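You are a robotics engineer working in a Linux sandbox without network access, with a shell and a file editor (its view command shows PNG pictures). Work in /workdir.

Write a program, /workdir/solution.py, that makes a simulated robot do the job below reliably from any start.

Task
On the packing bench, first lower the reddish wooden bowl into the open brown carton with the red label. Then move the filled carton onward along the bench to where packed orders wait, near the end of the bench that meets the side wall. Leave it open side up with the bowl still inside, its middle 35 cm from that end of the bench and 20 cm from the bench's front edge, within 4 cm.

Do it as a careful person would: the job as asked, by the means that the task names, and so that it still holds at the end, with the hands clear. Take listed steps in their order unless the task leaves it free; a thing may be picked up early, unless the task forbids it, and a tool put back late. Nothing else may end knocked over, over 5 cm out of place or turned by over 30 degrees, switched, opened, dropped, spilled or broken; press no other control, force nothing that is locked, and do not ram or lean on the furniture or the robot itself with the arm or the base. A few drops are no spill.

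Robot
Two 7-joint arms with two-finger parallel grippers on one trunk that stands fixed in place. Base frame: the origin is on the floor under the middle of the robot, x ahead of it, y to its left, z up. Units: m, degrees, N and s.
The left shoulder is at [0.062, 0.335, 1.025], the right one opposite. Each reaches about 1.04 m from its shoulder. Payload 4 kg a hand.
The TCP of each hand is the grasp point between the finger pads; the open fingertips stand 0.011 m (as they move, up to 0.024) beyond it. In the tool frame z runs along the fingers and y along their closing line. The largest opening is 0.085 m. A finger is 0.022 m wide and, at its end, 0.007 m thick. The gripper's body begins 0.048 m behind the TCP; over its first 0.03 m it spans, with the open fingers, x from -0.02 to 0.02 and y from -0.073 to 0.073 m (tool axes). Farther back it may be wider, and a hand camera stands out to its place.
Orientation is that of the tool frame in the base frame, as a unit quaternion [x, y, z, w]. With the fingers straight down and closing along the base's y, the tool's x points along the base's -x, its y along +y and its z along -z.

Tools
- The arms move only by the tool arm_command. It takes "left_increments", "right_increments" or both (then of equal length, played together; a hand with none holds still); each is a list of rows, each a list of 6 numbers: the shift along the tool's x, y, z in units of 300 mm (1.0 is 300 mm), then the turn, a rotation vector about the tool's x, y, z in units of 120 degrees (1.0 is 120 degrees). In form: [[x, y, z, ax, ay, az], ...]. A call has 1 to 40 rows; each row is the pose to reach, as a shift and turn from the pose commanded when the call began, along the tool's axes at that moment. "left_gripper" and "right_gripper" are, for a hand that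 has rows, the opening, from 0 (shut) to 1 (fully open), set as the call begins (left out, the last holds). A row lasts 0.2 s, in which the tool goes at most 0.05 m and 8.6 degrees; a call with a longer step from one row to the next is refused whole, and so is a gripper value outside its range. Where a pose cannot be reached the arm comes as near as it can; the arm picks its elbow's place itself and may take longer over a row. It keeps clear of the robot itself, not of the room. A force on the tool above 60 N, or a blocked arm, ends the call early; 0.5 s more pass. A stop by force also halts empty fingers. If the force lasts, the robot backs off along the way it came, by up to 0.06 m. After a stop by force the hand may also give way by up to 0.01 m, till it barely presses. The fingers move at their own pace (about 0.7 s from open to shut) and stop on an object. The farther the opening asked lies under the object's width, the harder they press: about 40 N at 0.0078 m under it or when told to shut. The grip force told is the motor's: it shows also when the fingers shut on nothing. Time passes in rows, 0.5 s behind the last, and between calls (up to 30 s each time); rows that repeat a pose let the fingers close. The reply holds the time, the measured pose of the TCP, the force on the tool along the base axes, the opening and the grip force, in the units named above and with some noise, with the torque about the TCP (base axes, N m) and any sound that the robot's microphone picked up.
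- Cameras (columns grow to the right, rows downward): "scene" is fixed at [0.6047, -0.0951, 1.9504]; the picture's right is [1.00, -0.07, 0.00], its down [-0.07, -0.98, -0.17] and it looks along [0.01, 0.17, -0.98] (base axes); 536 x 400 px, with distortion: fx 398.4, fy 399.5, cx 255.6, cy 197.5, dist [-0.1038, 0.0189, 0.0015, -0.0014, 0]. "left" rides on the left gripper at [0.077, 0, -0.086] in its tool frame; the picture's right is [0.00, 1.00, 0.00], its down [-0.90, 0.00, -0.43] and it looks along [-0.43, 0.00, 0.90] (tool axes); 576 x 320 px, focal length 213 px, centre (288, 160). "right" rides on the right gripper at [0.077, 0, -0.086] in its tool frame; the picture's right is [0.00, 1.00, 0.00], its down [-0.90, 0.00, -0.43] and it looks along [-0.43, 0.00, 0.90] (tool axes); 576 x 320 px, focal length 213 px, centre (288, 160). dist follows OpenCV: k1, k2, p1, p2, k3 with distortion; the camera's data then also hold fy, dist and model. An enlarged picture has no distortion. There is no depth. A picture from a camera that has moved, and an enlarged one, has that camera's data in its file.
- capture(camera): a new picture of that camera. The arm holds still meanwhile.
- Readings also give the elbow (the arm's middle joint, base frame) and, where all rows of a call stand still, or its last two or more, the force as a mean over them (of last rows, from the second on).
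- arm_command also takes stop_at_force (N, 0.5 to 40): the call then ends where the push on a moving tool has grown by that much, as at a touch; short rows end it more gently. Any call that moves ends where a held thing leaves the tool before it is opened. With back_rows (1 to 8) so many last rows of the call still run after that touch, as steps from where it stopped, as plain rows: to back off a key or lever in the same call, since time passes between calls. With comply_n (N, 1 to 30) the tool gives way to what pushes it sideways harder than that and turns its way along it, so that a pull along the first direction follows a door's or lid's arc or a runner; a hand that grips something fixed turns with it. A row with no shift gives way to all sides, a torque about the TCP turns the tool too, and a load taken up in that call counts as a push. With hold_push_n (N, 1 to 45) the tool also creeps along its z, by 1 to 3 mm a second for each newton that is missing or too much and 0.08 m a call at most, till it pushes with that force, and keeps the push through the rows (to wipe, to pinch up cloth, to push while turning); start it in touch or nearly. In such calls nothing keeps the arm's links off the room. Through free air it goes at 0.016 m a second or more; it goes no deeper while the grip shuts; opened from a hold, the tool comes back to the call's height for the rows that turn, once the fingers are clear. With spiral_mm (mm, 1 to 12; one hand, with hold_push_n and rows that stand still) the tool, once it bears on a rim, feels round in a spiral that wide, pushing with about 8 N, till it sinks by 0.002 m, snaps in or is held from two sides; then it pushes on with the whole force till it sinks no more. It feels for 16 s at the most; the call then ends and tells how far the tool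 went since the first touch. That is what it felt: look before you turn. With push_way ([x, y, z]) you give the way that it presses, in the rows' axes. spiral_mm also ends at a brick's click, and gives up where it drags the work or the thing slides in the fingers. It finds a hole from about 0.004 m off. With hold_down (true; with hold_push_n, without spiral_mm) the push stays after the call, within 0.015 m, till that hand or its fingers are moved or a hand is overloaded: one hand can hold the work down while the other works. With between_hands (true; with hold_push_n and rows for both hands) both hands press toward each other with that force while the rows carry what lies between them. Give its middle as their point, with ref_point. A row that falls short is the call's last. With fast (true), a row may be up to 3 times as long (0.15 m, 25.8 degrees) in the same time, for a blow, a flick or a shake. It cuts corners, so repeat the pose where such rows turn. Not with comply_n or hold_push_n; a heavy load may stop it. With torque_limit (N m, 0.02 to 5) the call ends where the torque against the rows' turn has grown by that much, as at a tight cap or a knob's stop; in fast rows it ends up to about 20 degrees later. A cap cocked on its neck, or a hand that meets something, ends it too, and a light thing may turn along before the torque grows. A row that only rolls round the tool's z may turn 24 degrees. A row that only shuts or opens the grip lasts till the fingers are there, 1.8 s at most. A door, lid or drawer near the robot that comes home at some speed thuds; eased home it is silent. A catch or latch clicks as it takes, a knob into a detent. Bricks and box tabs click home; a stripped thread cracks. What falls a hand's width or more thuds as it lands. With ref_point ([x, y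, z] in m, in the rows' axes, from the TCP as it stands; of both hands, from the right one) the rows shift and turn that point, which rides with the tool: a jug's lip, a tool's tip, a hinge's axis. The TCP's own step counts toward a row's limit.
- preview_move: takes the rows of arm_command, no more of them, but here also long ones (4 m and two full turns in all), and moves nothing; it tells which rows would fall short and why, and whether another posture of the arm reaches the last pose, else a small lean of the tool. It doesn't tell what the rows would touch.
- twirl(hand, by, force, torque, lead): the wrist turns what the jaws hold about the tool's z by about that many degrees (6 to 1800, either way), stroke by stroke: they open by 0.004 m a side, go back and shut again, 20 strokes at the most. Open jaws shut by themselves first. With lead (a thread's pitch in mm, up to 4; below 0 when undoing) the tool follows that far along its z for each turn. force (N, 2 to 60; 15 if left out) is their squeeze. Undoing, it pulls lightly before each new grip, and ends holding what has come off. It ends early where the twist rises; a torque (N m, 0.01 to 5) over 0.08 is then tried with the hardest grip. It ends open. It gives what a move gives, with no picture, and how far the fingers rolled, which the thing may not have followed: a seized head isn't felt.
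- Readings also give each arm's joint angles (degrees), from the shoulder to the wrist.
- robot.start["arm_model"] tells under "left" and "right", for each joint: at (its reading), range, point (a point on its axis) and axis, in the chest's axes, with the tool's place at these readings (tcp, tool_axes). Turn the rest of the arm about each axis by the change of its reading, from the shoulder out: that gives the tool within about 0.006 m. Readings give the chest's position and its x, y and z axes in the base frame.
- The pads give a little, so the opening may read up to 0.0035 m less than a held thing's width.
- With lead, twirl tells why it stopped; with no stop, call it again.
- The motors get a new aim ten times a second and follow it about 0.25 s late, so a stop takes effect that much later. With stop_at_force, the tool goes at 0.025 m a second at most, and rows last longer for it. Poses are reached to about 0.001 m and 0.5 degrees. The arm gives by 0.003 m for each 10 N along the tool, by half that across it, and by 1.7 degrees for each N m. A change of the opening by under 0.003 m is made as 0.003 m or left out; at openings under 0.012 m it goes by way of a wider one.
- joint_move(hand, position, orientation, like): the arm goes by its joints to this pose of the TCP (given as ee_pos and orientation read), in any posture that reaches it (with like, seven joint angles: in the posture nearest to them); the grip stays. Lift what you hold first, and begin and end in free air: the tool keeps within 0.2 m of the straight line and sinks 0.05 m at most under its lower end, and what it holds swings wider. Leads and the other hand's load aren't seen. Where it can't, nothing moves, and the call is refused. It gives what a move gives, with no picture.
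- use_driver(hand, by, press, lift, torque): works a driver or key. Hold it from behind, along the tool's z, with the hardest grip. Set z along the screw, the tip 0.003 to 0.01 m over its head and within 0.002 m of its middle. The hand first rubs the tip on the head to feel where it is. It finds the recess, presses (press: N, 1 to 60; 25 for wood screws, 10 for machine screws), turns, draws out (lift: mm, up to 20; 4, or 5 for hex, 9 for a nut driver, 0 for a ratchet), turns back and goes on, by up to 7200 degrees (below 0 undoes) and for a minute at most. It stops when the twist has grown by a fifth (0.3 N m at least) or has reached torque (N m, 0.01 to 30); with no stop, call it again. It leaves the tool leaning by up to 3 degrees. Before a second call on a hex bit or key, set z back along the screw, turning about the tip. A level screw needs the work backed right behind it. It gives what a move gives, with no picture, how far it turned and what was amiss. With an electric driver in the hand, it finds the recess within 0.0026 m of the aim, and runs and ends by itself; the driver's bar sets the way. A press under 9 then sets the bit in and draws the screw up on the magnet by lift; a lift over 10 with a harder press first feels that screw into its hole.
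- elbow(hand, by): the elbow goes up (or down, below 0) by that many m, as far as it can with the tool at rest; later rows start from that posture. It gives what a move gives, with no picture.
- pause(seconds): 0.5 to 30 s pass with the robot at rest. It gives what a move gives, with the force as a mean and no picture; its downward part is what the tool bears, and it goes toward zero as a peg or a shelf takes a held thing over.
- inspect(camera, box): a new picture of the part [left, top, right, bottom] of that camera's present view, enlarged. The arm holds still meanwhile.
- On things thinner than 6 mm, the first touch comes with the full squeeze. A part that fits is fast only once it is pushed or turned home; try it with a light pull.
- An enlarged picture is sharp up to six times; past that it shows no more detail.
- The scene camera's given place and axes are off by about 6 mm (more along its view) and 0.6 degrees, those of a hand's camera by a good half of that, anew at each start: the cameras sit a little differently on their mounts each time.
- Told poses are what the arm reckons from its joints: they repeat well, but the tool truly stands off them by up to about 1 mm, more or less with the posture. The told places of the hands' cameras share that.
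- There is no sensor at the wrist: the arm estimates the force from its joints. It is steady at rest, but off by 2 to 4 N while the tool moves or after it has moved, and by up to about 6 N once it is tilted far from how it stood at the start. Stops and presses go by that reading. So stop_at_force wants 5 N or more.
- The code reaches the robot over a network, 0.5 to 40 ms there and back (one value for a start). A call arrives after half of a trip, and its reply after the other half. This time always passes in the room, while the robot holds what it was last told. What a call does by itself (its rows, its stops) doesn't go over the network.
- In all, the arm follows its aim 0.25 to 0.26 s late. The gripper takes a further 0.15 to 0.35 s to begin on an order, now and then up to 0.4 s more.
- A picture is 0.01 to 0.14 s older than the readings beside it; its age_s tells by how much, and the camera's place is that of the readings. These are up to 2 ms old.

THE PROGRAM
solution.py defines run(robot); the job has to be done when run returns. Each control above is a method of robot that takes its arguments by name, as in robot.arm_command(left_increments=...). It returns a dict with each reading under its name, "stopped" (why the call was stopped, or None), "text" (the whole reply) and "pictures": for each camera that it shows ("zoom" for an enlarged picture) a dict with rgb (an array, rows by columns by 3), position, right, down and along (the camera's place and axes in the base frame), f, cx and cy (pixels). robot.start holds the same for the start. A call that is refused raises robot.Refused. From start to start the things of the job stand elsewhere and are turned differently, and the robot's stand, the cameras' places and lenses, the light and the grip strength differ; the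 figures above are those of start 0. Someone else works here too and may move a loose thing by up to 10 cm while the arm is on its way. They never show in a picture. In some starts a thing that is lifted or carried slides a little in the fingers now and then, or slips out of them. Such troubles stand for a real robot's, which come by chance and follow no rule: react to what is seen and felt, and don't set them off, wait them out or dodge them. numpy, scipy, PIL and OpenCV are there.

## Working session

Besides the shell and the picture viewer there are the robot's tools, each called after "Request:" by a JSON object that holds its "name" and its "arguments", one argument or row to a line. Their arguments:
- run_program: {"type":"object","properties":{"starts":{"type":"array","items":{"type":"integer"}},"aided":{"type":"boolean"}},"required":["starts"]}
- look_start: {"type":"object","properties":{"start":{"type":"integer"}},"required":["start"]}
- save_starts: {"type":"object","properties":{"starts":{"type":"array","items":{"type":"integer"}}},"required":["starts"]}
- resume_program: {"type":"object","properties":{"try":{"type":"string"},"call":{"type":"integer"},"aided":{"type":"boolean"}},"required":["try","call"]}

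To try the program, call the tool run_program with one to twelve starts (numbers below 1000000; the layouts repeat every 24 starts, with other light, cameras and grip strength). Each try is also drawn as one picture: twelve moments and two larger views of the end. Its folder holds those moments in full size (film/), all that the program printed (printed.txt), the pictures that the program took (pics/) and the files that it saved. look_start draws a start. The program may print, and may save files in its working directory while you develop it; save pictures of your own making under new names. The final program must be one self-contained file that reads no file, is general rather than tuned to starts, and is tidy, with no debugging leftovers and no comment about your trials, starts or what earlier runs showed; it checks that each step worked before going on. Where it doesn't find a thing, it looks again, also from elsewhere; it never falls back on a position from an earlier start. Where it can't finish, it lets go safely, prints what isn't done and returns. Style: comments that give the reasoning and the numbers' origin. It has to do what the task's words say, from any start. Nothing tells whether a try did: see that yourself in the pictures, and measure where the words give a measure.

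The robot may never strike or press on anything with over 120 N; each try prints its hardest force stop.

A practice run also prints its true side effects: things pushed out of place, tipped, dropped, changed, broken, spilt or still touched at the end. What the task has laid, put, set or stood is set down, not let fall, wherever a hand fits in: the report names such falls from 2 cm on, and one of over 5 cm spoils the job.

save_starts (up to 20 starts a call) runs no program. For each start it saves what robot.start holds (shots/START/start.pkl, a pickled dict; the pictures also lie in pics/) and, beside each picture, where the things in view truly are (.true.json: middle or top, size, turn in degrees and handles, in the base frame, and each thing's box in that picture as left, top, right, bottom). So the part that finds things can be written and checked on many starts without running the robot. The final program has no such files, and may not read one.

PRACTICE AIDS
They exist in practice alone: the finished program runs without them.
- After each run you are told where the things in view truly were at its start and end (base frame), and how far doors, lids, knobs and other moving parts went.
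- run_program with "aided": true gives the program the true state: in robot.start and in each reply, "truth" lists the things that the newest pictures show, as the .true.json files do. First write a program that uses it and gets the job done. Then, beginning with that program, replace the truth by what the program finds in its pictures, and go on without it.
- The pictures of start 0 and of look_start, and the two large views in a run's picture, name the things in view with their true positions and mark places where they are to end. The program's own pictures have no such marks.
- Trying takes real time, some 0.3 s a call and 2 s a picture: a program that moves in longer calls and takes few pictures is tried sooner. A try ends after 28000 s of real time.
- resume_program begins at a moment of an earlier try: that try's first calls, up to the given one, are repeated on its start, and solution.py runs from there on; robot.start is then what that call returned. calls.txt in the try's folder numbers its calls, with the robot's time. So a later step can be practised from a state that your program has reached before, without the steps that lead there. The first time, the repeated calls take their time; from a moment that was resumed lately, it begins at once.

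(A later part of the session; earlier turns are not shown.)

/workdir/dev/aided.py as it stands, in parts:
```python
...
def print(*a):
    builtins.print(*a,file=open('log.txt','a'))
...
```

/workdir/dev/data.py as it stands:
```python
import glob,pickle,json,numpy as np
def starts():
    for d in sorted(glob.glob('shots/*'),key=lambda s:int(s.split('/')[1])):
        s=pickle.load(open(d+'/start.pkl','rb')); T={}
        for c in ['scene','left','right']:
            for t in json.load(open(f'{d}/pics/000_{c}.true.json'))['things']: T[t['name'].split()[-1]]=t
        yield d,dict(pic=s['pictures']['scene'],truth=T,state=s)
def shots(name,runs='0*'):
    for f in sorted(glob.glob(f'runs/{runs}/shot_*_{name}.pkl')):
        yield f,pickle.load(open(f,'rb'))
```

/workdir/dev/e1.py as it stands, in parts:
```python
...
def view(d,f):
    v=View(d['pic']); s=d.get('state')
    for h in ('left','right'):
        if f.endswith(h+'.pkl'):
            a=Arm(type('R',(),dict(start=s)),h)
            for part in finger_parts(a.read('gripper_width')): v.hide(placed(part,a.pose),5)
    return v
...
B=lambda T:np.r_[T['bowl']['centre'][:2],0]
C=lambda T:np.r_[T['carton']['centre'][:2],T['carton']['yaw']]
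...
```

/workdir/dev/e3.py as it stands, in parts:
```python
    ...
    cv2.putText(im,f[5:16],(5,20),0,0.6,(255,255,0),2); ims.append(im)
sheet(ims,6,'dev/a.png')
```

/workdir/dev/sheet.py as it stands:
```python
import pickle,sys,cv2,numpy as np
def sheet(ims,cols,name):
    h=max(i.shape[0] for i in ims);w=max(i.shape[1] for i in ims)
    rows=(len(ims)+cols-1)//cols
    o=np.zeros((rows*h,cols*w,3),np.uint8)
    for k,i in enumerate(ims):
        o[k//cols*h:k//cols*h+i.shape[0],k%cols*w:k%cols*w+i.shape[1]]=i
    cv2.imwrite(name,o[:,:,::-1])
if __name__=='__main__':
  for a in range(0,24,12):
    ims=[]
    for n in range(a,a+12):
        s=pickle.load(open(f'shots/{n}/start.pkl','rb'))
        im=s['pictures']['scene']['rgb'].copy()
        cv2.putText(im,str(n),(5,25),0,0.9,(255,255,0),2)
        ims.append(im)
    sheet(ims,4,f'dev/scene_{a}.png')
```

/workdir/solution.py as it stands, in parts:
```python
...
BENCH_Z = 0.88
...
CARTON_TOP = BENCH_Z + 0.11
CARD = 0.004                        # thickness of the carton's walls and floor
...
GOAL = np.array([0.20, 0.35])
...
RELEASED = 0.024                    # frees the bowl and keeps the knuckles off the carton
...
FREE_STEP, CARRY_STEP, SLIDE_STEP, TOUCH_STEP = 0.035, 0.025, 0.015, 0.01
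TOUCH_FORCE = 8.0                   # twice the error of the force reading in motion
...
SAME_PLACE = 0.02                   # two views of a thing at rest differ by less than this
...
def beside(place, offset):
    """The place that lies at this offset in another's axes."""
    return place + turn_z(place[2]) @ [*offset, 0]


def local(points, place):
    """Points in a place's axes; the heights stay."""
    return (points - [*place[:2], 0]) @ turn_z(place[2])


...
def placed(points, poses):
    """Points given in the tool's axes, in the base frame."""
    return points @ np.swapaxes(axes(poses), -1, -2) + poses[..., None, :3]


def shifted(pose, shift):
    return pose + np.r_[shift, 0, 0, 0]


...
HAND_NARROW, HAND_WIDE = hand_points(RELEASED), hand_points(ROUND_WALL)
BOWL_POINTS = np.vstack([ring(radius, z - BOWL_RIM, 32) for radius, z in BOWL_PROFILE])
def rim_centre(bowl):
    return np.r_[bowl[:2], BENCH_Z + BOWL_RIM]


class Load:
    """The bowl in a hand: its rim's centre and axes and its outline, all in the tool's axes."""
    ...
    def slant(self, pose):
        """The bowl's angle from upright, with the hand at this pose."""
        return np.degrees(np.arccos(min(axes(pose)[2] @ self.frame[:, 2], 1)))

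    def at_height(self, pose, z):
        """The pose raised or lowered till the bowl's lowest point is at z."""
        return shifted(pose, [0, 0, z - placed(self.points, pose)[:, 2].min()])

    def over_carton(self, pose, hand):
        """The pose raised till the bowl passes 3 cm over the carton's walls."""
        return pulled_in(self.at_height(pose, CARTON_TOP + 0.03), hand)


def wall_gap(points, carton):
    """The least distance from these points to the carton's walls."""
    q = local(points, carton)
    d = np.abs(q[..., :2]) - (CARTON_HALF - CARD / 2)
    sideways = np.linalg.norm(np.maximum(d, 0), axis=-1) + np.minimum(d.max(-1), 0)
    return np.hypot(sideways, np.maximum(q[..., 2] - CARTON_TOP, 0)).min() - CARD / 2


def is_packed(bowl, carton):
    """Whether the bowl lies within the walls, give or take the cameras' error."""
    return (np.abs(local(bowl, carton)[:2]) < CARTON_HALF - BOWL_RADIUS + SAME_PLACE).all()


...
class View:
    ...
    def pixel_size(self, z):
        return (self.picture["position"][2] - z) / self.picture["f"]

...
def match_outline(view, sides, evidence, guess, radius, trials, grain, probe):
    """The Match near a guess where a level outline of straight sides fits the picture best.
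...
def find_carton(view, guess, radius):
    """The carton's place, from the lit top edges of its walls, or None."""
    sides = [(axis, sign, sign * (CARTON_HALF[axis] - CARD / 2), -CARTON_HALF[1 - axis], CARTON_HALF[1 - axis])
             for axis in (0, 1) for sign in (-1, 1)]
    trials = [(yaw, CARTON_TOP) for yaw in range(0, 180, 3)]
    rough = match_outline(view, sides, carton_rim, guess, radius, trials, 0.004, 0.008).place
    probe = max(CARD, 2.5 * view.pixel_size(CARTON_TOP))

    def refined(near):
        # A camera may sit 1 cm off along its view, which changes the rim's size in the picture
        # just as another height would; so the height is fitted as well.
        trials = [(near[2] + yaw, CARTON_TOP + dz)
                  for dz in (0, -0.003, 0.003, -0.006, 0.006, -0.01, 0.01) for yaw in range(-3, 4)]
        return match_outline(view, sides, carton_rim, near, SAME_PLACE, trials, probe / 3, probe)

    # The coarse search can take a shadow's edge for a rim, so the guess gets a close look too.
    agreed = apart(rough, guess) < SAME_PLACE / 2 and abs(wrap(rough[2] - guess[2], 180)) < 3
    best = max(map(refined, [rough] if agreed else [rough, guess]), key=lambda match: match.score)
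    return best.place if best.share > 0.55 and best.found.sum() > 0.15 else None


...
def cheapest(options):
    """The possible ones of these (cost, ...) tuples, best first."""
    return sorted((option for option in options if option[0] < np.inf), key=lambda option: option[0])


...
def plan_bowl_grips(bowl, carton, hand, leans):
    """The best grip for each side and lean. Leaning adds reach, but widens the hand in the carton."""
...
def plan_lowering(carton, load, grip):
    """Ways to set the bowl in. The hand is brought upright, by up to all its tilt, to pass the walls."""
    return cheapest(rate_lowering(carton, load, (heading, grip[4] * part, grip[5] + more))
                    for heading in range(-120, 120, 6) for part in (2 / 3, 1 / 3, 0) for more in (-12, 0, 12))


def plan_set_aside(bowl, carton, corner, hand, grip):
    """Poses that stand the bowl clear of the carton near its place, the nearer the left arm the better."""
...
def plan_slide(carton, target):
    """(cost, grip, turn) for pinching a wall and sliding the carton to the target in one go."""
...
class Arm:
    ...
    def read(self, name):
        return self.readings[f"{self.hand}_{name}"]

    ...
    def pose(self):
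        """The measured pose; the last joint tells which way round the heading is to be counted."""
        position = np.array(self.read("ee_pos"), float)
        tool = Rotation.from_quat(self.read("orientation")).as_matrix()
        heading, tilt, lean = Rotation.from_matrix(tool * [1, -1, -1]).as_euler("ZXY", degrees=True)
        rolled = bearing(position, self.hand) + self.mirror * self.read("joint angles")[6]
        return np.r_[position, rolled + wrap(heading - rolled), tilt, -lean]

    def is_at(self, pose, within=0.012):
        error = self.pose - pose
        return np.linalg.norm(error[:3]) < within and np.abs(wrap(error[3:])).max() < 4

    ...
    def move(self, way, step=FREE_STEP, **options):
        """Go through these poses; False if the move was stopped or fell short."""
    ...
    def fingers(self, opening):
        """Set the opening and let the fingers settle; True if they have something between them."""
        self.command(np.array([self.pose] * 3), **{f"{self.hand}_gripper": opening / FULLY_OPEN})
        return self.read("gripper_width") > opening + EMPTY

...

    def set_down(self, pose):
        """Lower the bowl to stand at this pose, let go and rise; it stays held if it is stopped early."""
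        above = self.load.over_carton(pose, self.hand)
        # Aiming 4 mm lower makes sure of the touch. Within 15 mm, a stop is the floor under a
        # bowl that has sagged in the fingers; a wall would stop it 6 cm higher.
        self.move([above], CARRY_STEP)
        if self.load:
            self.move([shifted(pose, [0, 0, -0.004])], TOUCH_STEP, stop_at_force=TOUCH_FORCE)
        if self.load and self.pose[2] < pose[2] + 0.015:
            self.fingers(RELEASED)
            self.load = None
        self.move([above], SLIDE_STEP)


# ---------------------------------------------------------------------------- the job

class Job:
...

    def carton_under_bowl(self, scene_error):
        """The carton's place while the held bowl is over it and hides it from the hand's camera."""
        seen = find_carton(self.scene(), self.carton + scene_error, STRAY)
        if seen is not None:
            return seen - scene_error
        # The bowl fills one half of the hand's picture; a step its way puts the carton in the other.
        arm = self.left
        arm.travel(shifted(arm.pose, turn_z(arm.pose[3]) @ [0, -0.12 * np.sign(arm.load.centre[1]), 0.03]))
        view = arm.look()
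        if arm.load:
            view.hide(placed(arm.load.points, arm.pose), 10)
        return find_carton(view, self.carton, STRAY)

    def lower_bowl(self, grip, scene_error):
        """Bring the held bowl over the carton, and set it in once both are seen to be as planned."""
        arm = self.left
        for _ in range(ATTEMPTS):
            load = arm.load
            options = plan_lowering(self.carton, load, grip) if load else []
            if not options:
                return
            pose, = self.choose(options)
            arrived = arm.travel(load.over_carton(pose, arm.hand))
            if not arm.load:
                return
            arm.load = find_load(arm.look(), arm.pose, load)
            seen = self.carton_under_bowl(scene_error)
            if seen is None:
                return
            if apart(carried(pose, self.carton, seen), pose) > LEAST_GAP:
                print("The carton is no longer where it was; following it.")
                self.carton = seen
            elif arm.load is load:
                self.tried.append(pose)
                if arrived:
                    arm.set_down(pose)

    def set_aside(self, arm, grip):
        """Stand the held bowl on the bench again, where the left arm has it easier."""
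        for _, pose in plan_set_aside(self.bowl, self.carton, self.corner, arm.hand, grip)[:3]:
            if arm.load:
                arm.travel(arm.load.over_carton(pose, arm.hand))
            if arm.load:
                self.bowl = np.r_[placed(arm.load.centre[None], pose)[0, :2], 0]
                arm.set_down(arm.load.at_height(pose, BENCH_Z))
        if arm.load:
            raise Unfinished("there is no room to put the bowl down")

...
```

View /workdir/runs/011_start17/film.png

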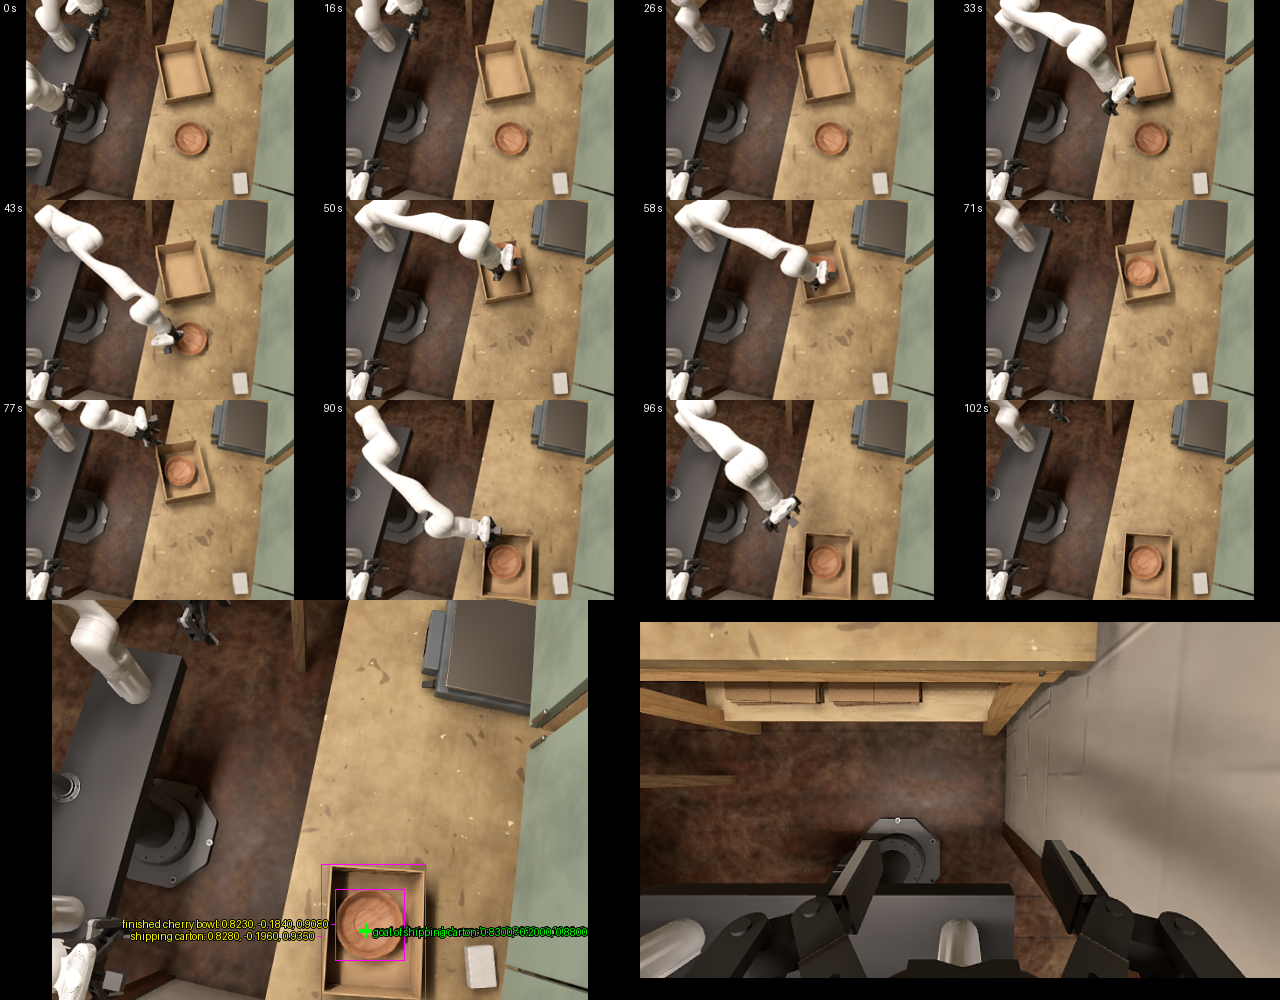

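```bash
cd /workdir && cut -c1-200 runs/011_start17/calls.txt; ls runs/011_start17 runs/011_start17/pics
```

```text
1 7.8 s joint_move
2 9.4 s arm_command
3 9.4 s capture
4 12.1 s arm_command
5 12.1 s capture
6 16.0 s arm_command
7 26.3 s joint_move
8 27.8 s arm_command
9 27.8 s capture
10 31.4 s arm_command
11 31.4 s capture
12 32.5 s capture
13 36.4 s arm_command
14 37.7 s arm_command
15 37.7 s capture
16 41.3 s arm_command
17 41.3 s capture
18 43.3 s arm_command
19 45.7 s arm_command
20 50.2 s arm_command
21 50.2 s capture
22 50.3 s capture
23 52.3 s arm_command
24 58.4 s arm_command
25 60.4 s arm_command
26 62.9 s arm_command
27 64.3 s arm_command
28 64.4 s capture
29 67.7 s arm_command
30 67.7 s capture
31 71.0 s arm_command
32 71.0 s capture
33 73.4 s joint_move
34 74.8 s arm_command
35 74.8 s capture
36 76.8 s arm_command
37 77.7 s arm_command
38 77.8 s capture
39 82.4 s arm_command
40 84.1 s arm_command
41 90.2 s arm_command
42 91.9 s arm_command
43 93.2 s arm_command
44 95.6 s arm_command
45 95.6 s capture
46 97.3 s arm_command
47 97.3 s capture
48 100.6 s arm_command
49 102.1 s arm_command
runs/011_start17:
calls.txt
film
film.png
pics
printed.txt
solution.py

runs/011_start17/pics:
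000_left.json
000_left.png
000_right.json
000_right.png
000_scene.json
000_scene.png
004_right.json
004_right.png
006_right.json
006_right.png
012_left.json
012_left.png
015_left.json
015_left.png
016_scene.json
016_scene.png
020_left.json
020_left.png
022_left.json
022_left.png
028_left.json
028_left.png
029_scene.json
029_scene.png
037_left.json
037_left.png
039_left.json
039_left.png
042_scene.json
042_scene.png
045_left.json
045_left.png
049_left.json
049_left.png
059_left.json
059_left.png
061_left.json
061_left.png
```

Request:
{"name": "run_program", "arguments": {
  "starts": [120,121,122,123,124,125,126,127,128,129,130,131]
}}

```text
start 120: the program ran to its end; ended at 101 s after 49 calls; force stops 0; side effects: none; picture: runs/012_start120/film.png
truly, at the start (base frame, m): finished cherry bowl middle [0.879, -0.013, 0.904], turned 164.0 degrees; shipping carton middle [0.708, 0.275, 0.935], turned -95.0 degrees; packing bench top [0.88, 0.13, 0.88], turned -90.0 degrees
truly, at the end (base frame, m): finished cherry bowl middle [0.782, -0.182, 0.908], turned -135.0 degrees; shipping carton middle [0.777, -0.199, 0.935], turned -95.0 degrees; packing bench top [0.88, 0.13, 0.88], turned -90.0 degrees
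truly, parts that move: parcel scale switch turns from 0 (shut) to 50 (open) degrees: 0 at the start, 0 to 0 on the way, 0 at the end; parcel scale pan slides from 0 (shut) to 12 (open) mm: -0 at the start, -0 to -0 on the way, -0 at the end
Done: the bowl is in the carton, which stands 0.1 cm from its place.

start 121: the program ran to its end; ended at 93 s after 46 calls; force stops 0; side effects: none; picture: runs/012_start121/film.png
truly, at the start (base frame, m): finished cherry bowl middle [0.899, -0.076, 0.904], turned -102.0 degrees; shipping carton middle [0.852, 0.156, 0.935], turned 177.0 degrees; packing bench top [0.88, 0.13, 0.88], turned -90.0 degrees
truly, at the end (base frame, m): finished cherry bowl middle [0.798, -0.208, 0.908], turned -102.0 degrees; shipping carton middle [0.78, -0.197, 0.935], turned 177.0 degrees; packing bench top [0.88, 0.13, 0.88], turned -90.0 degrees
truly, parts that move: parcel scale switch turns from 0 (shut) to 50 (open) degrees: 0 at the start, 0 to 0 on the way, 0 at the end; parcel scale pan slides from 0 (shut) to 12 (open) mm: -0 at the start, -0 to -0 on the way, -0 at the end
Done: the bowl is in the carton, which stands 0.2 cm from its place.

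start 122: the program ran to its end; ended at 101 s after 49 calls; force stops 0; side effects: none; picture: runs/012_start122/film.png
truly, at the start (base frame, m): finished cherry bowl middle [0.82, -0.06, 0.904], turned 47.0 degrees; shipping carton middle [0.809, 0.315, 0.935], turned 16.0 degrees; packing bench top [0.88, 0.13, 0.88], turned -90.0 degrees
truly, at the end (base frame, m): finished cherry bowl middle [0.778, -0.226, 0.908], turned 58.0 degrees; shipping carton middle [0.775, -0.209, 0.935], turned 1.0 degrees; packing bench top [0.88, 0.13, 0.88], turned -90.0 degrees
truly, parts that move: parcel scale switch turns from 0 (shut) to 50 (open) degrees: 0 at the start, 0 to 0 on the way, 0 at the end; parcel scale pan slides from 0 (shut) to 12 (open) mm: -0 at the start, -0 to -0 on the way, -0 at the end
Done: the bowl is in the carton, which stands 1.0 cm from its place.

start 123: the program ran to its end; ended at 97 s after 49 calls; force stops 0; side effects: none; picture: runs/012_start123/film.png
truly, at the start (base frame, m): finished cherry bowl middle [0.767, 0.003, 0.904], turned 152.0 degrees; shipping carton middle [0.717, 0.297, 0.935], turned -176.0 degrees; packing bench top [0.83, 0.13, 0.88], turned -90.0 degrees
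truly, at the end (base frame, m): finished cherry bowl middle [0.754, -0.212, 0.908], turned 159.0 degrees; shipping carton middle [0.732, -0.205, 0.935], turned -176.0 degrees; packing bench top [0.83, 0.13, 0.88], turned -90.0 degrees
truly, parts that move: parcel scale switch turns from 0 (shut) to 50 (open) degrees: 0 at the start, 0 to 0 on the way, 0 at the end; parcel scale pan slides from 0 (shut) to 12 (open) mm: -0 at the start, -0 to -0 on the way, -0 at the end
Done: the bowl is in the carton, which stands 0.3 cm from its place.

start 124: the program ran to its end; ended at 120 s after 63 calls; force stops 0; side effects: none; picture: runs/012_start124/film.png
truly, at the start (base frame, m): finished cherry bowl middle [0.849, 0.016, 0.904], turned 31.0 degrees; shipping carton middle [0.803, 0.329, 0.935], turned 131.0 degrees; packing bench top [0.88, 0.18, 0.88], turned -90.0 degrees
truly, at the end (base frame, m): finished cherry bowl middle [0.79, -0.14, 0.908], turned 35.0 degrees; shipping carton middle [0.775, -0.141, 0.935], turned 132.0 degrees; packing bench top [0.88, 0.18, 0.88], turned -90.0 degrees
truly, parts that move: parcel scale switch turns from 0 (shut) to 50 (open) degrees: 0 at the start, 0 to 0 on the way, 0 at the end; parcel scale pan slides from 0 (shut) to 12 (open) mm: -0 at the start, -0 to -0 on the way, -0 at the end
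The fingers did not get the wall; looking again.
Done: the bowl is in the carton, which stands 0.5 cm from its place.

start 125: the program ran to its end; ended at 99 s after 49 calls; force stops 0; side effects: none; picture: runs/012_start125/film.png
truly, at the start (base frame, m): finished cherry bowl middle [0.686, -0.052, 0.904], turned 91.0 degrees; shipping carton middle [0.724, 0.208, 0.935], turned -168.0 degrees; packing bench top [0.83, 0.08, 0.88], turned -90.0 degrees
truly, at the end (base frame, m): finished cherry bowl middle [0.751, -0.25, 0.908], turned 95.0 degrees; shipping carton middle [0.728, -0.248, 0.935], turned -168.0 degrees; packing bench top [0.83, 0.08, 0.88], turned -90.0 degrees; parcel scale switch middle [0.741, 0.42, 0.896], turned to 0.0 degrees (shut 0.0, open 50.0)
truly, parts that move: parcel scale switch turns from 0 (shut) to 50 (open) degrees: 0 at the start, 0 to 0 on the way, 0 at the end; parcel scale pan slides from 0 (shut) to 12 (open) mm: -0 at the start, -0 to -0 on the way, -0 at the end
Done: the bowl is in the carton, which stands 0.0 cm from its place.

start 126: the program ran to its end; ended at 101 s after 49 calls; force stops 0; side effects: none; picture: runs/012_start126/film.png
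truly, at the start (base frame, m): finished cherry bowl middle [0.871, 0.038, 0.904], turned -84.0 degrees; shipping carton middle [0.724, 0.304, 0.935], turned 160.0 degrees; packing bench top [0.88, 0.18, 0.88], turned -90.0 degrees
truly, at the end (base frame, m): finished cherry bowl middle [0.806, -0.166, 0.908], turned -98.0 degrees; shipping carton middle [0.785, -0.152, 0.935], turned 161.0 degrees; packing bench top [0.88, 0.18, 0.88], turned -90.0 degrees
truly, parts that move: parcel scale switch turns from 0 (shut) to 50 (open) degrees: 0 at the start, 0 to 0 on the way, 0 at the end; parcel scale pan slides from 0 (shut) to 12 (open) mm: -0 at the start, -0 to -0 on the way, -0 at the end
Done: the bowl is in the carton, which stands 0.6 cm from its place.

start 127: the program ran to its end; ended at 100 s after 49 calls; force stops 0; side effects: none; picture: runs/012_start127/film.png
truly, at the start (base frame, m): finished cherry bowl middle [0.857, -0.037, 0.904], turned -127.0 degrees; shipping carton middle [0.717, 0.274, 0.935], turned 90.0 degrees; packing bench top [0.88, 0.13, 0.88], turned -90.0 degrees
truly, at the end (base frame, m): finished cherry bowl middle [0.781, -0.189, 0.908], turned -63.0 degrees; shipping carton middle [0.78, -0.202, 0.935], turned 90.0 degrees; packing bench top [0.88, 0.13, 0.88], turned -90.0 degrees
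truly, parts that move: parcel scale switch turns from 0 (shut) to 50 (open) degrees: 0 at the start, 0 to 0 on the way, 0 at the end; parcel scale pan slides from 0 (shut) to 12 (open) mm: -0 at the start, -0 to -0 on the way, -0 at the end
Done: the bowl is in the carton, which stands 0.5 cm from its place.

start 128: the program ran to its end; ended at 98 s after 46 calls; force stops 0; side effects: none; picture: runs/012_start128/film.png
truly, at the start (base frame, m): finished cherry bowl middle [0.793, -0.038, 0.904], turned 9.0 degrees; shipping carton middle [0.756, 0.218, 0.935], turned 65.0 degrees; packing bench top [0.88, 0.13, 0.88], turned -90.0 degrees
truly, at the end (base frame, m): finished cherry bowl middle [0.782, -0.187, 0.908], turned 55.0 degrees; shipping carton middle [0.771, -0.202, 0.935], turned 66.0 degrees; packing bench top [0.88, 0.13, 0.88], turned -90.0 degrees
truly, parts that move: parcel scale switch turns from 0 (shut) to 50 (open) degrees: 0 at the start, 0 to 0 on the way, 0 at the end; parcel scale pan slides from 0 (shut) to 12 (open) mm: -0 at the start, -0 to -0 on the way, -0 at the end
Done: the bowl is in the carton, which stands 0.2 cm from its place.

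start 129: the program ran to its end; ended at 103 s after 52 calls; force stops 0; side effects: none; picture: runs/012_start129/film.png
truly, at the start (base frame, m): finished cherry bowl middle [0.796, -0.025, 0.904], turned 129.0 degrees; shipping carton middle [0.738, 0.261, 0.935], turned 165.0 degrees; packing bench top [0.88, 0.13, 0.88], turned -90.0 degrees
truly, at the end (base frame, m): finished cherry bowl middle [0.794, -0.204, 0.908], turned 140.0 degrees; shipping carton middle [0.775, -0.201, 0.935], turned 165.0 degrees; packing bench top [0.88, 0.13, 0.88], turned -90.0 degrees
truly, parts that move: parcel scale switch turns from 0 (shut) to 50 (open) degrees: 0 at the start, 0 to 0 on the way, 0 at the end; parcel scale pan slides from 0 (shut) to 12 (open) mm: -0 at the start, -0 to -0 on the way, -0 at the end
The carton is no longer where it was; following it.
Done: the bowl is in the carton, which stands 0.2 cm from its place.

start 130: the program ran to its end; ended at 106 s after 49 calls; force stops 0; side effects: none; picture: runs/012_start130/film.png
truly, at the start (base frame, m): finished cherry bowl middle [0.764, 0.007, 0.904], turned 155.0 degrees; shipping carton middle [0.81, 0.285, 0.935], turned 65.0 degrees; packing bench top [0.88, 0.13, 0.88], turned -90.0 degrees
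truly, at the end (base frame, m): finished cherry bowl middle [0.782, -0.198, 0.908], turned 162.0 degrees; shipping carton middle [0.782, -0.2, 0.935], turned 65.0 degrees; packing bench top [0.88, 0.13, 0.88], turned -90.0 degrees
truly, parts that move: parcel scale switch turns from 0 (shut) to 50 (open) degrees: 0 at the start, 0 to 0 on the way, 0 at the end; parcel scale pan slides from 0 (shut) to 12 (open) mm: -0 at the start, -0 to -0 on the way, -0 at the end
Done: the bowl is in the carton, which stands 0.9 cm from its place.

start 131: the program ran to its end; ended at 98 s after 49 calls; force stops 0; side effects: none; picture: runs/012_start131/film.png
truly, at the start (base frame, m): finished cherry bowl middle [0.845, -0.05, 0.904], turned 125.0 degrees; shipping carton middle [0.679, 0.23, 0.935], turned -110.0 degrees; packing bench top [0.83, 0.08, 0.88], turned -90.0 degrees
truly, at the end (base frame, m): finished cherry bowl middle [0.74, -0.238, 0.908], turned 166.0 degrees; shipping carton middle [0.729, -0.256, 0.935], turned -110.0 degrees; packing bench top [0.83, 0.08, 0.88], turned -90.0 degrees
truly, parts that move: parcel scale switch turns from 0 (shut) to 50 (open) degrees: 0 at the start, 0 to 0 on the way, 0 at the end; parcel scale pan slides from 0 (shut) to 12 (open) mm: -0 at the start, -0 to -0 on the way, -0 at the end
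Done: the bowl is in the carton, which stands 0.3 cm from its place.
```

```bash
cd /workdir && cat > dev/film.py <<'EOF'
import sys,glob,cv2,numpy as np
sys.path.insert(0,'dev')
from sheet import sheet
run=glob.glob('runs/'+sys.argv[1])[0]; a=int(sys.argv[2]) if len(sys.argv)>2 else 1; b=int(sys.argv[3]) if len(sys.argv)>3 else 999
ims=[]
for f in sorted(glob.glob(run+'/pics/*.png')):
    n=int(f.split('/')[-1][:3])
    if not a<=n<=b: continue
    im=cv2.imread(f)[:,:,::-1].copy()
    if im.shape[0]>320: im=cv2.resize(im,None,fx=0.8,fy=0.8)
    im=cv2.resize(im,None,fx=0.7,fy=0.7,interpolation=cv2.INTER_AREA)
    cv2.putText(im,f.split('/')[-1][:-4],(5,20),0,0.6,(255,255,0),2); ims.append(im)
sheet(ims,4,sys.argv[4] if len(sys.argv)>4 else 'dev/a.png')
EOF
python3 dev/film.py 012_start124 8 70; python3 dev/film.py 012_start129 8 45 dev/b.png; cut -c1-150 runs/012_start124/calls.txt | sed -n 8,40p | tr '\n' ';'
```

```text
8 27.7 s arm_command;9 27.7 s capture;10 31.4 s arm_command;11 31.5 s capture;12 32.1 s capture;13 35.4 s arm_command;14 36.7 s arm_command;15 36.7 s capture;16 40.0 s arm_command;17 40.1 s capture;18 41.2 s arm_command;19 42.7 s arm_command;20 45.3 s arm_command;21 45.3 s capture;22 48.5 s arm_command;23 48.5 s capture;24 49.4 s arm_command;25 49.5 s capture;26 50.1 s capture;27 52.9 s arm_command;28 54.2 s arm_command;29 54.2 s capture;30 57.7 s arm_command;31 57.7 s capture;32 59.7 s arm_command;33 61.5 s arm_command;34 64.7 s arm_command;35 64.7 s capture;36 64.8 s capture;37 66.1 s arm_command;38 72.3 s arm_command;39 74.5 s arm_command;40 77.0 s arm_command;
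```

View /workdir/dev/a.png

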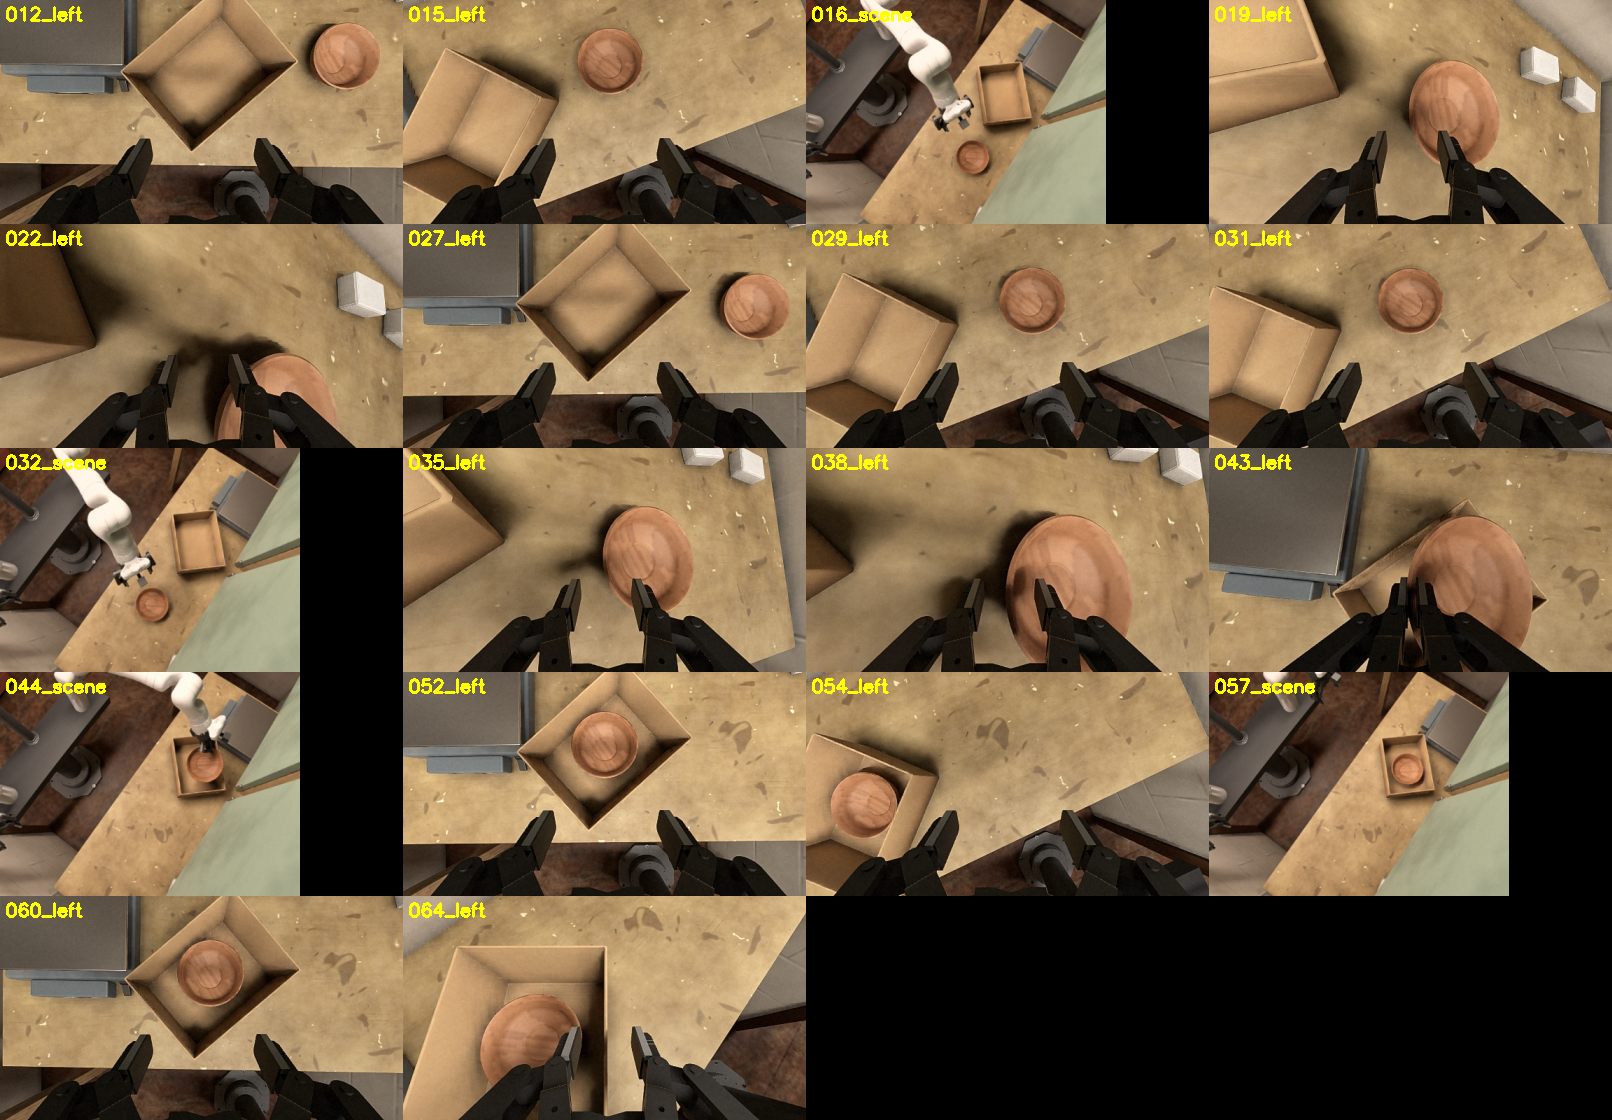

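View /workdir/dev/b.png

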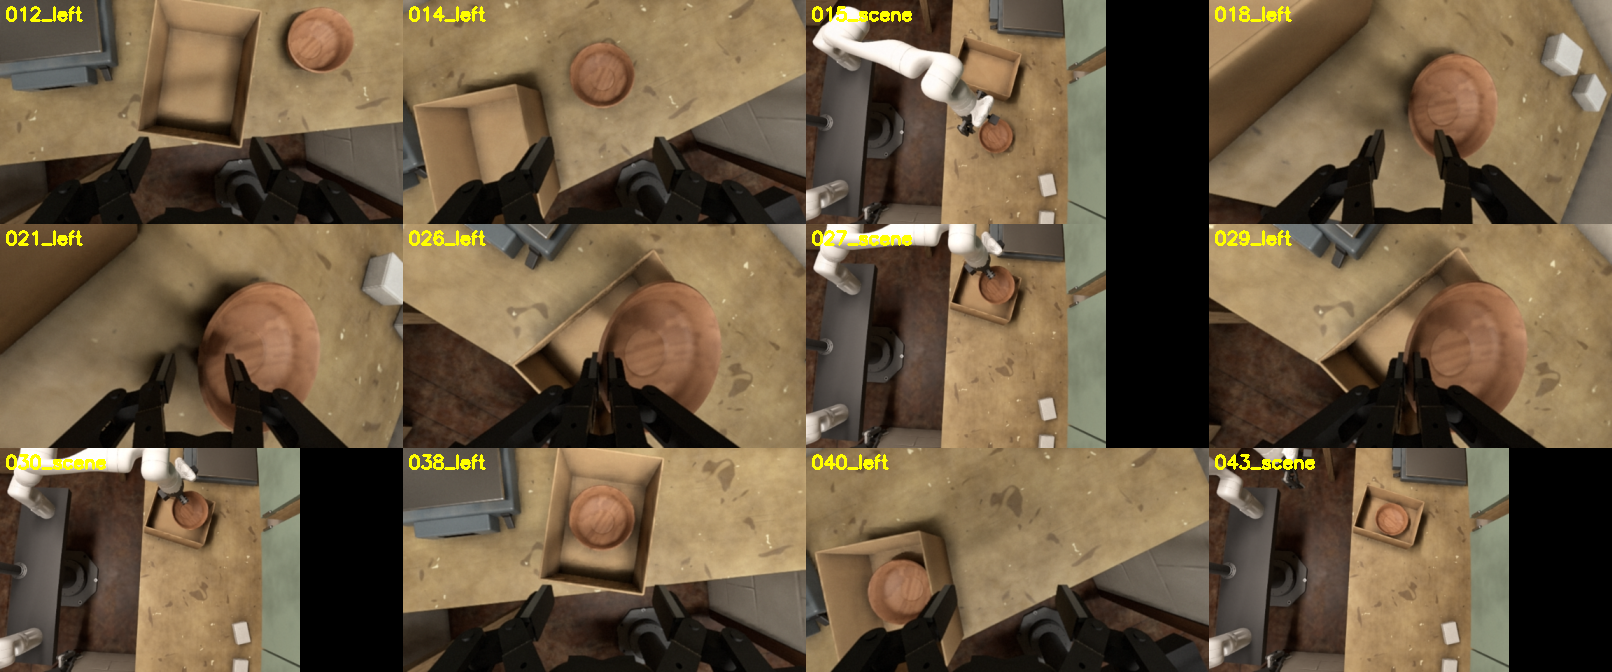

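```bash
cd /workdir && python3 - <<'EOF'
s=open('solution.py').read()
def rep(a,b):
    global s
    assert s.count(a)==1,(s.count(a),a)
    s=s.replace(a,b)
rep('''    probe = max(CARD, 2.5 * view.pixel_size(CARTON_TOP))

    def refined(near):
        # A camera may sit 1 cm off along its view, which changes the rim's size in the picture
        # just as another height would; so the height is fitted as well.
        trials = [(near[2] + yaw, CARTON_TOP + dz)
                  for dz in (0, -0.003, 0.003, -0.006, 0.006, -0.01, 0.01) for yaw in range(-3, 4)]
        return match_outline(view, sides, carton_rim, near, SAME_PLACE, trials, probe / 3, probe)
''','''    probe = max(CARD, 2.5 * view.pixel_size(CARTON_TOP))
    # A camera may sit 1 cm off along its view. From close by that changes the rim's size in the
    # picture by several pixels, just as another height would; so there the height is fitted too.
    close = view.picture["position"][2] < CARTON_TOP + 0.5
    errors = (0, -0.003, 0.003, -0.006, 0.006, -0.01, 0.01) if close else (0,)

    def refined(near):
        trials = [(near[2] + yaw, CARTON_TOP + error) for error in errors for yaw in range(-3, 4)]
        return match_outline(view, sides, carton_rim, near, SAME_PLACE, trials, probe / 3, probe)
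''')
rep('''                if arrived:
                    arm.set_down(pose)
''','''                if arrived:
                    self.set_down(arm, pose)
''')
rep('''                self.bowl = np.r_[placed(arm.load.centre[None], pose)[0, :2], 0]
                arm.set_down(arm.load.at_height(pose, BENCH_Z))
''','''                self.set_down(arm, arm.load.at_height(pose, BENCH_Z))
''')
a=s.index('    def set_down(self, pose):'); b=s.index('\n# ---------------------------------------------------------------------------- the job')
s=s[:a].rstrip('\n')+'\n\n'+s[b:]
rep('''    def carton_under_bowl(self''','''    def set_down(self, arm, pose):
        """Lower the bowl to stand at this pose, let go and rise; it stays held if it is stopped early."""
        load = arm.load
        above = load.over_carton(pose, arm.hand)
        if not (arm.is_at(above, 0.003) or arm.move([above], CARRY_STEP)):
            return
        # Aiming 4 mm lower makes sure of the touch. Within 15 mm, a stop is the floor under a
        # bowl that has sagged in the fingers; a wall would stop the bowl 6 cm higher.
        arm.move([shifted(pose, [0, 0, -0.004])], TOUCH_STEP, stop_at_force=TOUCH_FORCE)
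        if arm.load and arm.pose[2] > pose[2] + 0.015:
            print("Something is in the bowl's way; lifting it again.")
        else:
            arm.fingers(RELEASED)
            arm.load = None
            self.bowl = np.r_[placed(load.centre[None], pose)[0, :2], 0]
        arm.move([above], SLIDE_STEP)

    def carton_under_bowl(self''')
open('solution.py','w').write(s)
EOF
cat > dev/e4.py <<'EOF'
import sys; sys.path.insert(0,'dev')
from e1 import *
from multiprocessing import Pool
L=[]
for f,d in list(starts())[:24]:
    T=d['truth']; top=T.get('bench',dict(top=[0.88,0.13]))['top']
    L.append((B(T),C(T),np.r_[top[0]-0.3,top[1]-0.68,0]))
def transfer(b,c):
    grips=plan_bowl_grips(b,c,'left',(20,32,44))
    o=[(cost+l[0],g,l[1]) for cost,g in grips for l in plan_lowering(c,Load(g,rim_centre(b)),g)[:1]]
    return grips,cheapest(o)
def case(a):
    n,what,ang=a; b,c,k=[x.copy() for x in L[n]]; goal=beside(k,GOAL)
    d=0.1*np.r_[np.cos(np.radians(ang)),np.sin(np.radians(ang)),0]
    if what=='b': b+=d
    if what=='c': c+=d
    if wall_gap(BOWL_POINTS+rim_centre(b),c)<0.003 or is_packed(b,c) or local(c,k)[0]<0.06: return None
    t=time.time(); grips,o=transfer(b,c); out=f'{n} {what} {ang} b{b[:2]} c{c} grips {len(grips)}'
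    s=plan_slide(c,goal)
    if what=='n':
        _,g,p=o[0]; load=Load(g,rim_centre(b)); gap=wall_gap(placed(np.vstack([HAND_NARROW,load.points]),np.linspace(load.over_carton(p,'left'),p,12)),c)
        return out+f' cost {o[0][0]:.1f} grip{g[3:]} put{p[3:]} gap {gap:.3f} slant {load.slant(p):.0f} slide {s[0][0]:.1f} {time.time()-t:.1f}s'
    if o and s and o[0][0]<12: return None
    if o: return out+f' cost {o[0][0]:.1f} slide {len(s)} half {len(plan_slide(c,(c+goal)/2))}'
    if len(grips)<3:
        for h in ('left','right'):
            g=plan_bowl_grips(b,c,h,(20,32,44,56))
            if g: break
        else: return out+' NO FETCH'
        p=plan_set_aside(b,c,k,h,g[0][1])
        if not p: return out+' NO ASIDE '+h
        b2=b+np.r_[(p[0][1]-g[0][1])[:2],0]
        return out+f' fetch {h} {g[0][1][3:]} to {b2[:2]} then {len(transfer(b2,c)[1])}'
    tgt=beside(k,(0.2,local(c,k)[1]))
    return out+f' pull {len(plan_slide(c,tgt))} then {len(transfer(b,np.r_[tgt[:2],c[2]])[1])}'
if __name__=='__main__':
    cases=[(n,'n',0) for n in range(24)]+[(n,w,a) for n in range(24) for w in 'bc' for a in (0,60,120,180,240,300)]
    with Pool(2) as P:
        for r in P.imap(case,cases):
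            if r: print(r,flush=True)
EOF
OMP_NUM_THREADS=1 timeout 570 python3 dev/e4.py
```

```text
0 n 0 b[ 0.88 -0.01] c[  0.71   0.28 -95.  ] grips 6 cost 1.2 grip[-80.  21.  20.] put[-12.   7.  20.] gap 0.021 slant 14 slide 0.4 1.2s
1 n 0 b[ 0.9  -0.08] c[  0.85   0.16 177.  ] grips 4 cost 2.3 grip[-40.  21.  44.] put[-42.   0.  44.] gap 0.020 slant 21 slide 0.7 0.6s
2 n 0 b[ 0.82 -0.06] c[ 0.81  0.32 16.  ] grips 6 cost 1.6 grip[-60.  21.  32.] put[-30.   0.  32.] gap 0.023 slant 21 slide 1.2 0.8s
3 n 0 b[0.77 0.  ] c[   0.72    0.3  -176.  ] grips 6 cost 1.0 grip[-60.  21.  20.] put[-48.   7.  20.] gap 0.020 slant 14 slide 0.6 1.4s
4 n 0 b[0.85 0.02] c[  0.8    0.33 131.  ] grips 6 cost 1.6 grip[ 20. -21.  32.] put[ 6.  0. 32.] gap 0.023 slant 21 slide 1.0 0.9s
5 n 0 b[ 0.69 -0.05] c[   0.72    0.21 -168.  ] grips 6 cost 0.8 grip[-50.  21.  20.] put[-42.   7.  20.] gap 0.020 slant 14 slide 1.3 1.0s
6 n 0 b[0.87 0.04] c[  0.72   0.3  160.  ] grips 6 cost 1.5 grip[-60.  21.  20.] put[-72.   7.  20.] gap 0.020 slant 14 slide 0.4 1.3s
7 n 0 b[ 0.86 -0.04] c[ 0.72  0.27 90.  ] grips 6 cost 1.0 grip[-70.  21.  20.] put[-6.  7. 20.] gap 0.021 slant 14 slide 0.5 0.9s
8 n 0 b[ 0.79 -0.04] c[ 0.76  0.22 65.  ] grips 6 cost 0.9 grip[-80.  21.  20.] put[-30.   7.  20.] gap 0.021 slant 14 slide 0.7 1.2s
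9 n 0 b[ 0.8  -0.03] c[  0.74   0.26 165.  ] grips 6 cost 1.4 grip[ 30. -21.  20.] put[36. -7. 20.] gap 0.019 slant 14 slide 0.4 0.9s
10 n 0 b[0.76 0.01] c[ 0.81  0.28 65.  ] grips 6 cost 1.3 grip[-50.  21.  20.] put[-42.   7.  20.] gap 0.020 slant 14 slide 0.6 0.7s
11 n 0 b[ 0.84 -0.05] c[   0.68    0.23 -110.  ] grips 6 cost 1.0 grip[-70.  21.  20.] put[-24.   7.  20.] gap 0.021 slant 14 slide 0.3 1.3s
12 n 0 b[ 0.9  -0.07] c[   0.79    0.22 -143.  ] grips 4 cost 2.0 grip[-70.  21.  32.] put[-12.   0.  32.] gap 0.023 slant 21 slide 1.4 0.5s
13 n 0 b[ 0.79 -0.03] c[  0.85   0.26 136.  ] grips 6 cost 1.9 grip[ 20. -21.  20.] put[ 6.  0. 32.] gap 0.022 slant 24 slide 1.1 0.7s
14 n 0 b[ 0.8  -0.07] c[   0.91    0.27 -123.  ] grips 6 cost 4.0 grip[-30.  21.  44.] put[-12.   0.  44.] gap 0.016 slant 21 slide 1.6 0.8s
15 n 0 b[0.74 0.04] c[   0.78    0.37 -101.  ] grips 6 cost 0.8 grip[-40.  21.  20.] put[-18.   7.  20.] gap 0.021 slant 14 slide 0.3 0.8s
16 n 0 b[0.79 0.12] c[0.85 0.35 6.  ] grips 6 cost 1.3 grip[-40.  21.  20.] put[-48.   7.  20.] gap 0.020 slant 14 slide 0.7 0.8s
17 n 0 b[ 0.83 -0.08] c[  0.73   0.22 112.  ] grips 6 cost 1.3 grip[-70.  21.  20.] put[ 6.  7. 20.] gap 0.021 slant 14 slide 1.4 0.8s
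18 n 0 b[ 0.7  -0.03] c[ 0.86  0.27 29.  ] grips 6 cost 2.1 grip[-30.  21.  44.] put[-12.   0.  44.] gap 0.021 slant 21 slide 1.3 0.7s
19 n 0 b[ 0.86 -0.08] c[ 0.83  0.24 62.  ] grips 6 cost 1.8 grip[-50.  21.  32.] put[-12.   0.  32.] gap 0.021 slant 21 slide 0.6 0.7s
20 n 0 b[0.78 0.01] c[   0.86    0.31 -108.  ] grips 6 cost 3.5 grip[-20.  21.  44.] put[24.  0. 44.] gap 0.017 slant 21 slide 0.6 0.6s
21 n 0 b[ 0.77 -0.07] c[0.68 0.15 2.  ] grips 6 cost 1.2 grip[-80.  21.  20.] put[-54.   7.  20.] gap 0.020 slant 14 slide 0.7 0.9s
22 n 0 b[ 0.76 -0.12] c[  0.84   0.24 -14.  ] grips 6 cost 1.7 grip[-60.  21.  20.] put[-66.   7.  20.] gap 0.020 slant 14 slide 0.8 0.9s
23 n 0 b[ 0.7  -0.02] c[  0.74   0.34 -24.  ] grips 6 cost 0.8 grip[-10. -21.  20.] put[30. -7. 20.] gap 0.020 slant 14 slide 0.4 0.9s
1 b 0 b[ 1.   -0.08] c[  0.85   0.16 177.  ] grips 0 fetch right [ 50. -21.  44.] to [ 0.88 -0.08] then 4
1 b 300 b[ 0.95 -0.16] c[  0.85   0.16 177.  ] grips 0 fetch left [ -0. -21.  56.] to [ 0.83 -0.16] then 4
12 b 0 b[ 1.   -0.07] c[   0.79    0.22 -143.  ] grips 0 fetch right [ 50. -21.  44.] to [ 0.92 -0.03] then 3
12 b 300 b[ 0.95 -0.16] c[   0.79    0.22 -143.  ] grips 0 fetch left [ -0. -21.  56.] to [ 0.83 -0.16] then 5
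14 c 0 b[ 0.8  -0.07] c[   1.01    0.27 -123.  ] grips 6 pull 14 then 6
19 b 0 b[ 0.96 -0.08] c[ 0.83  0.24 62.  ] grips 0 fetch left [-60.  21.  56.] to [ 0.84 -0.08] then 6
```

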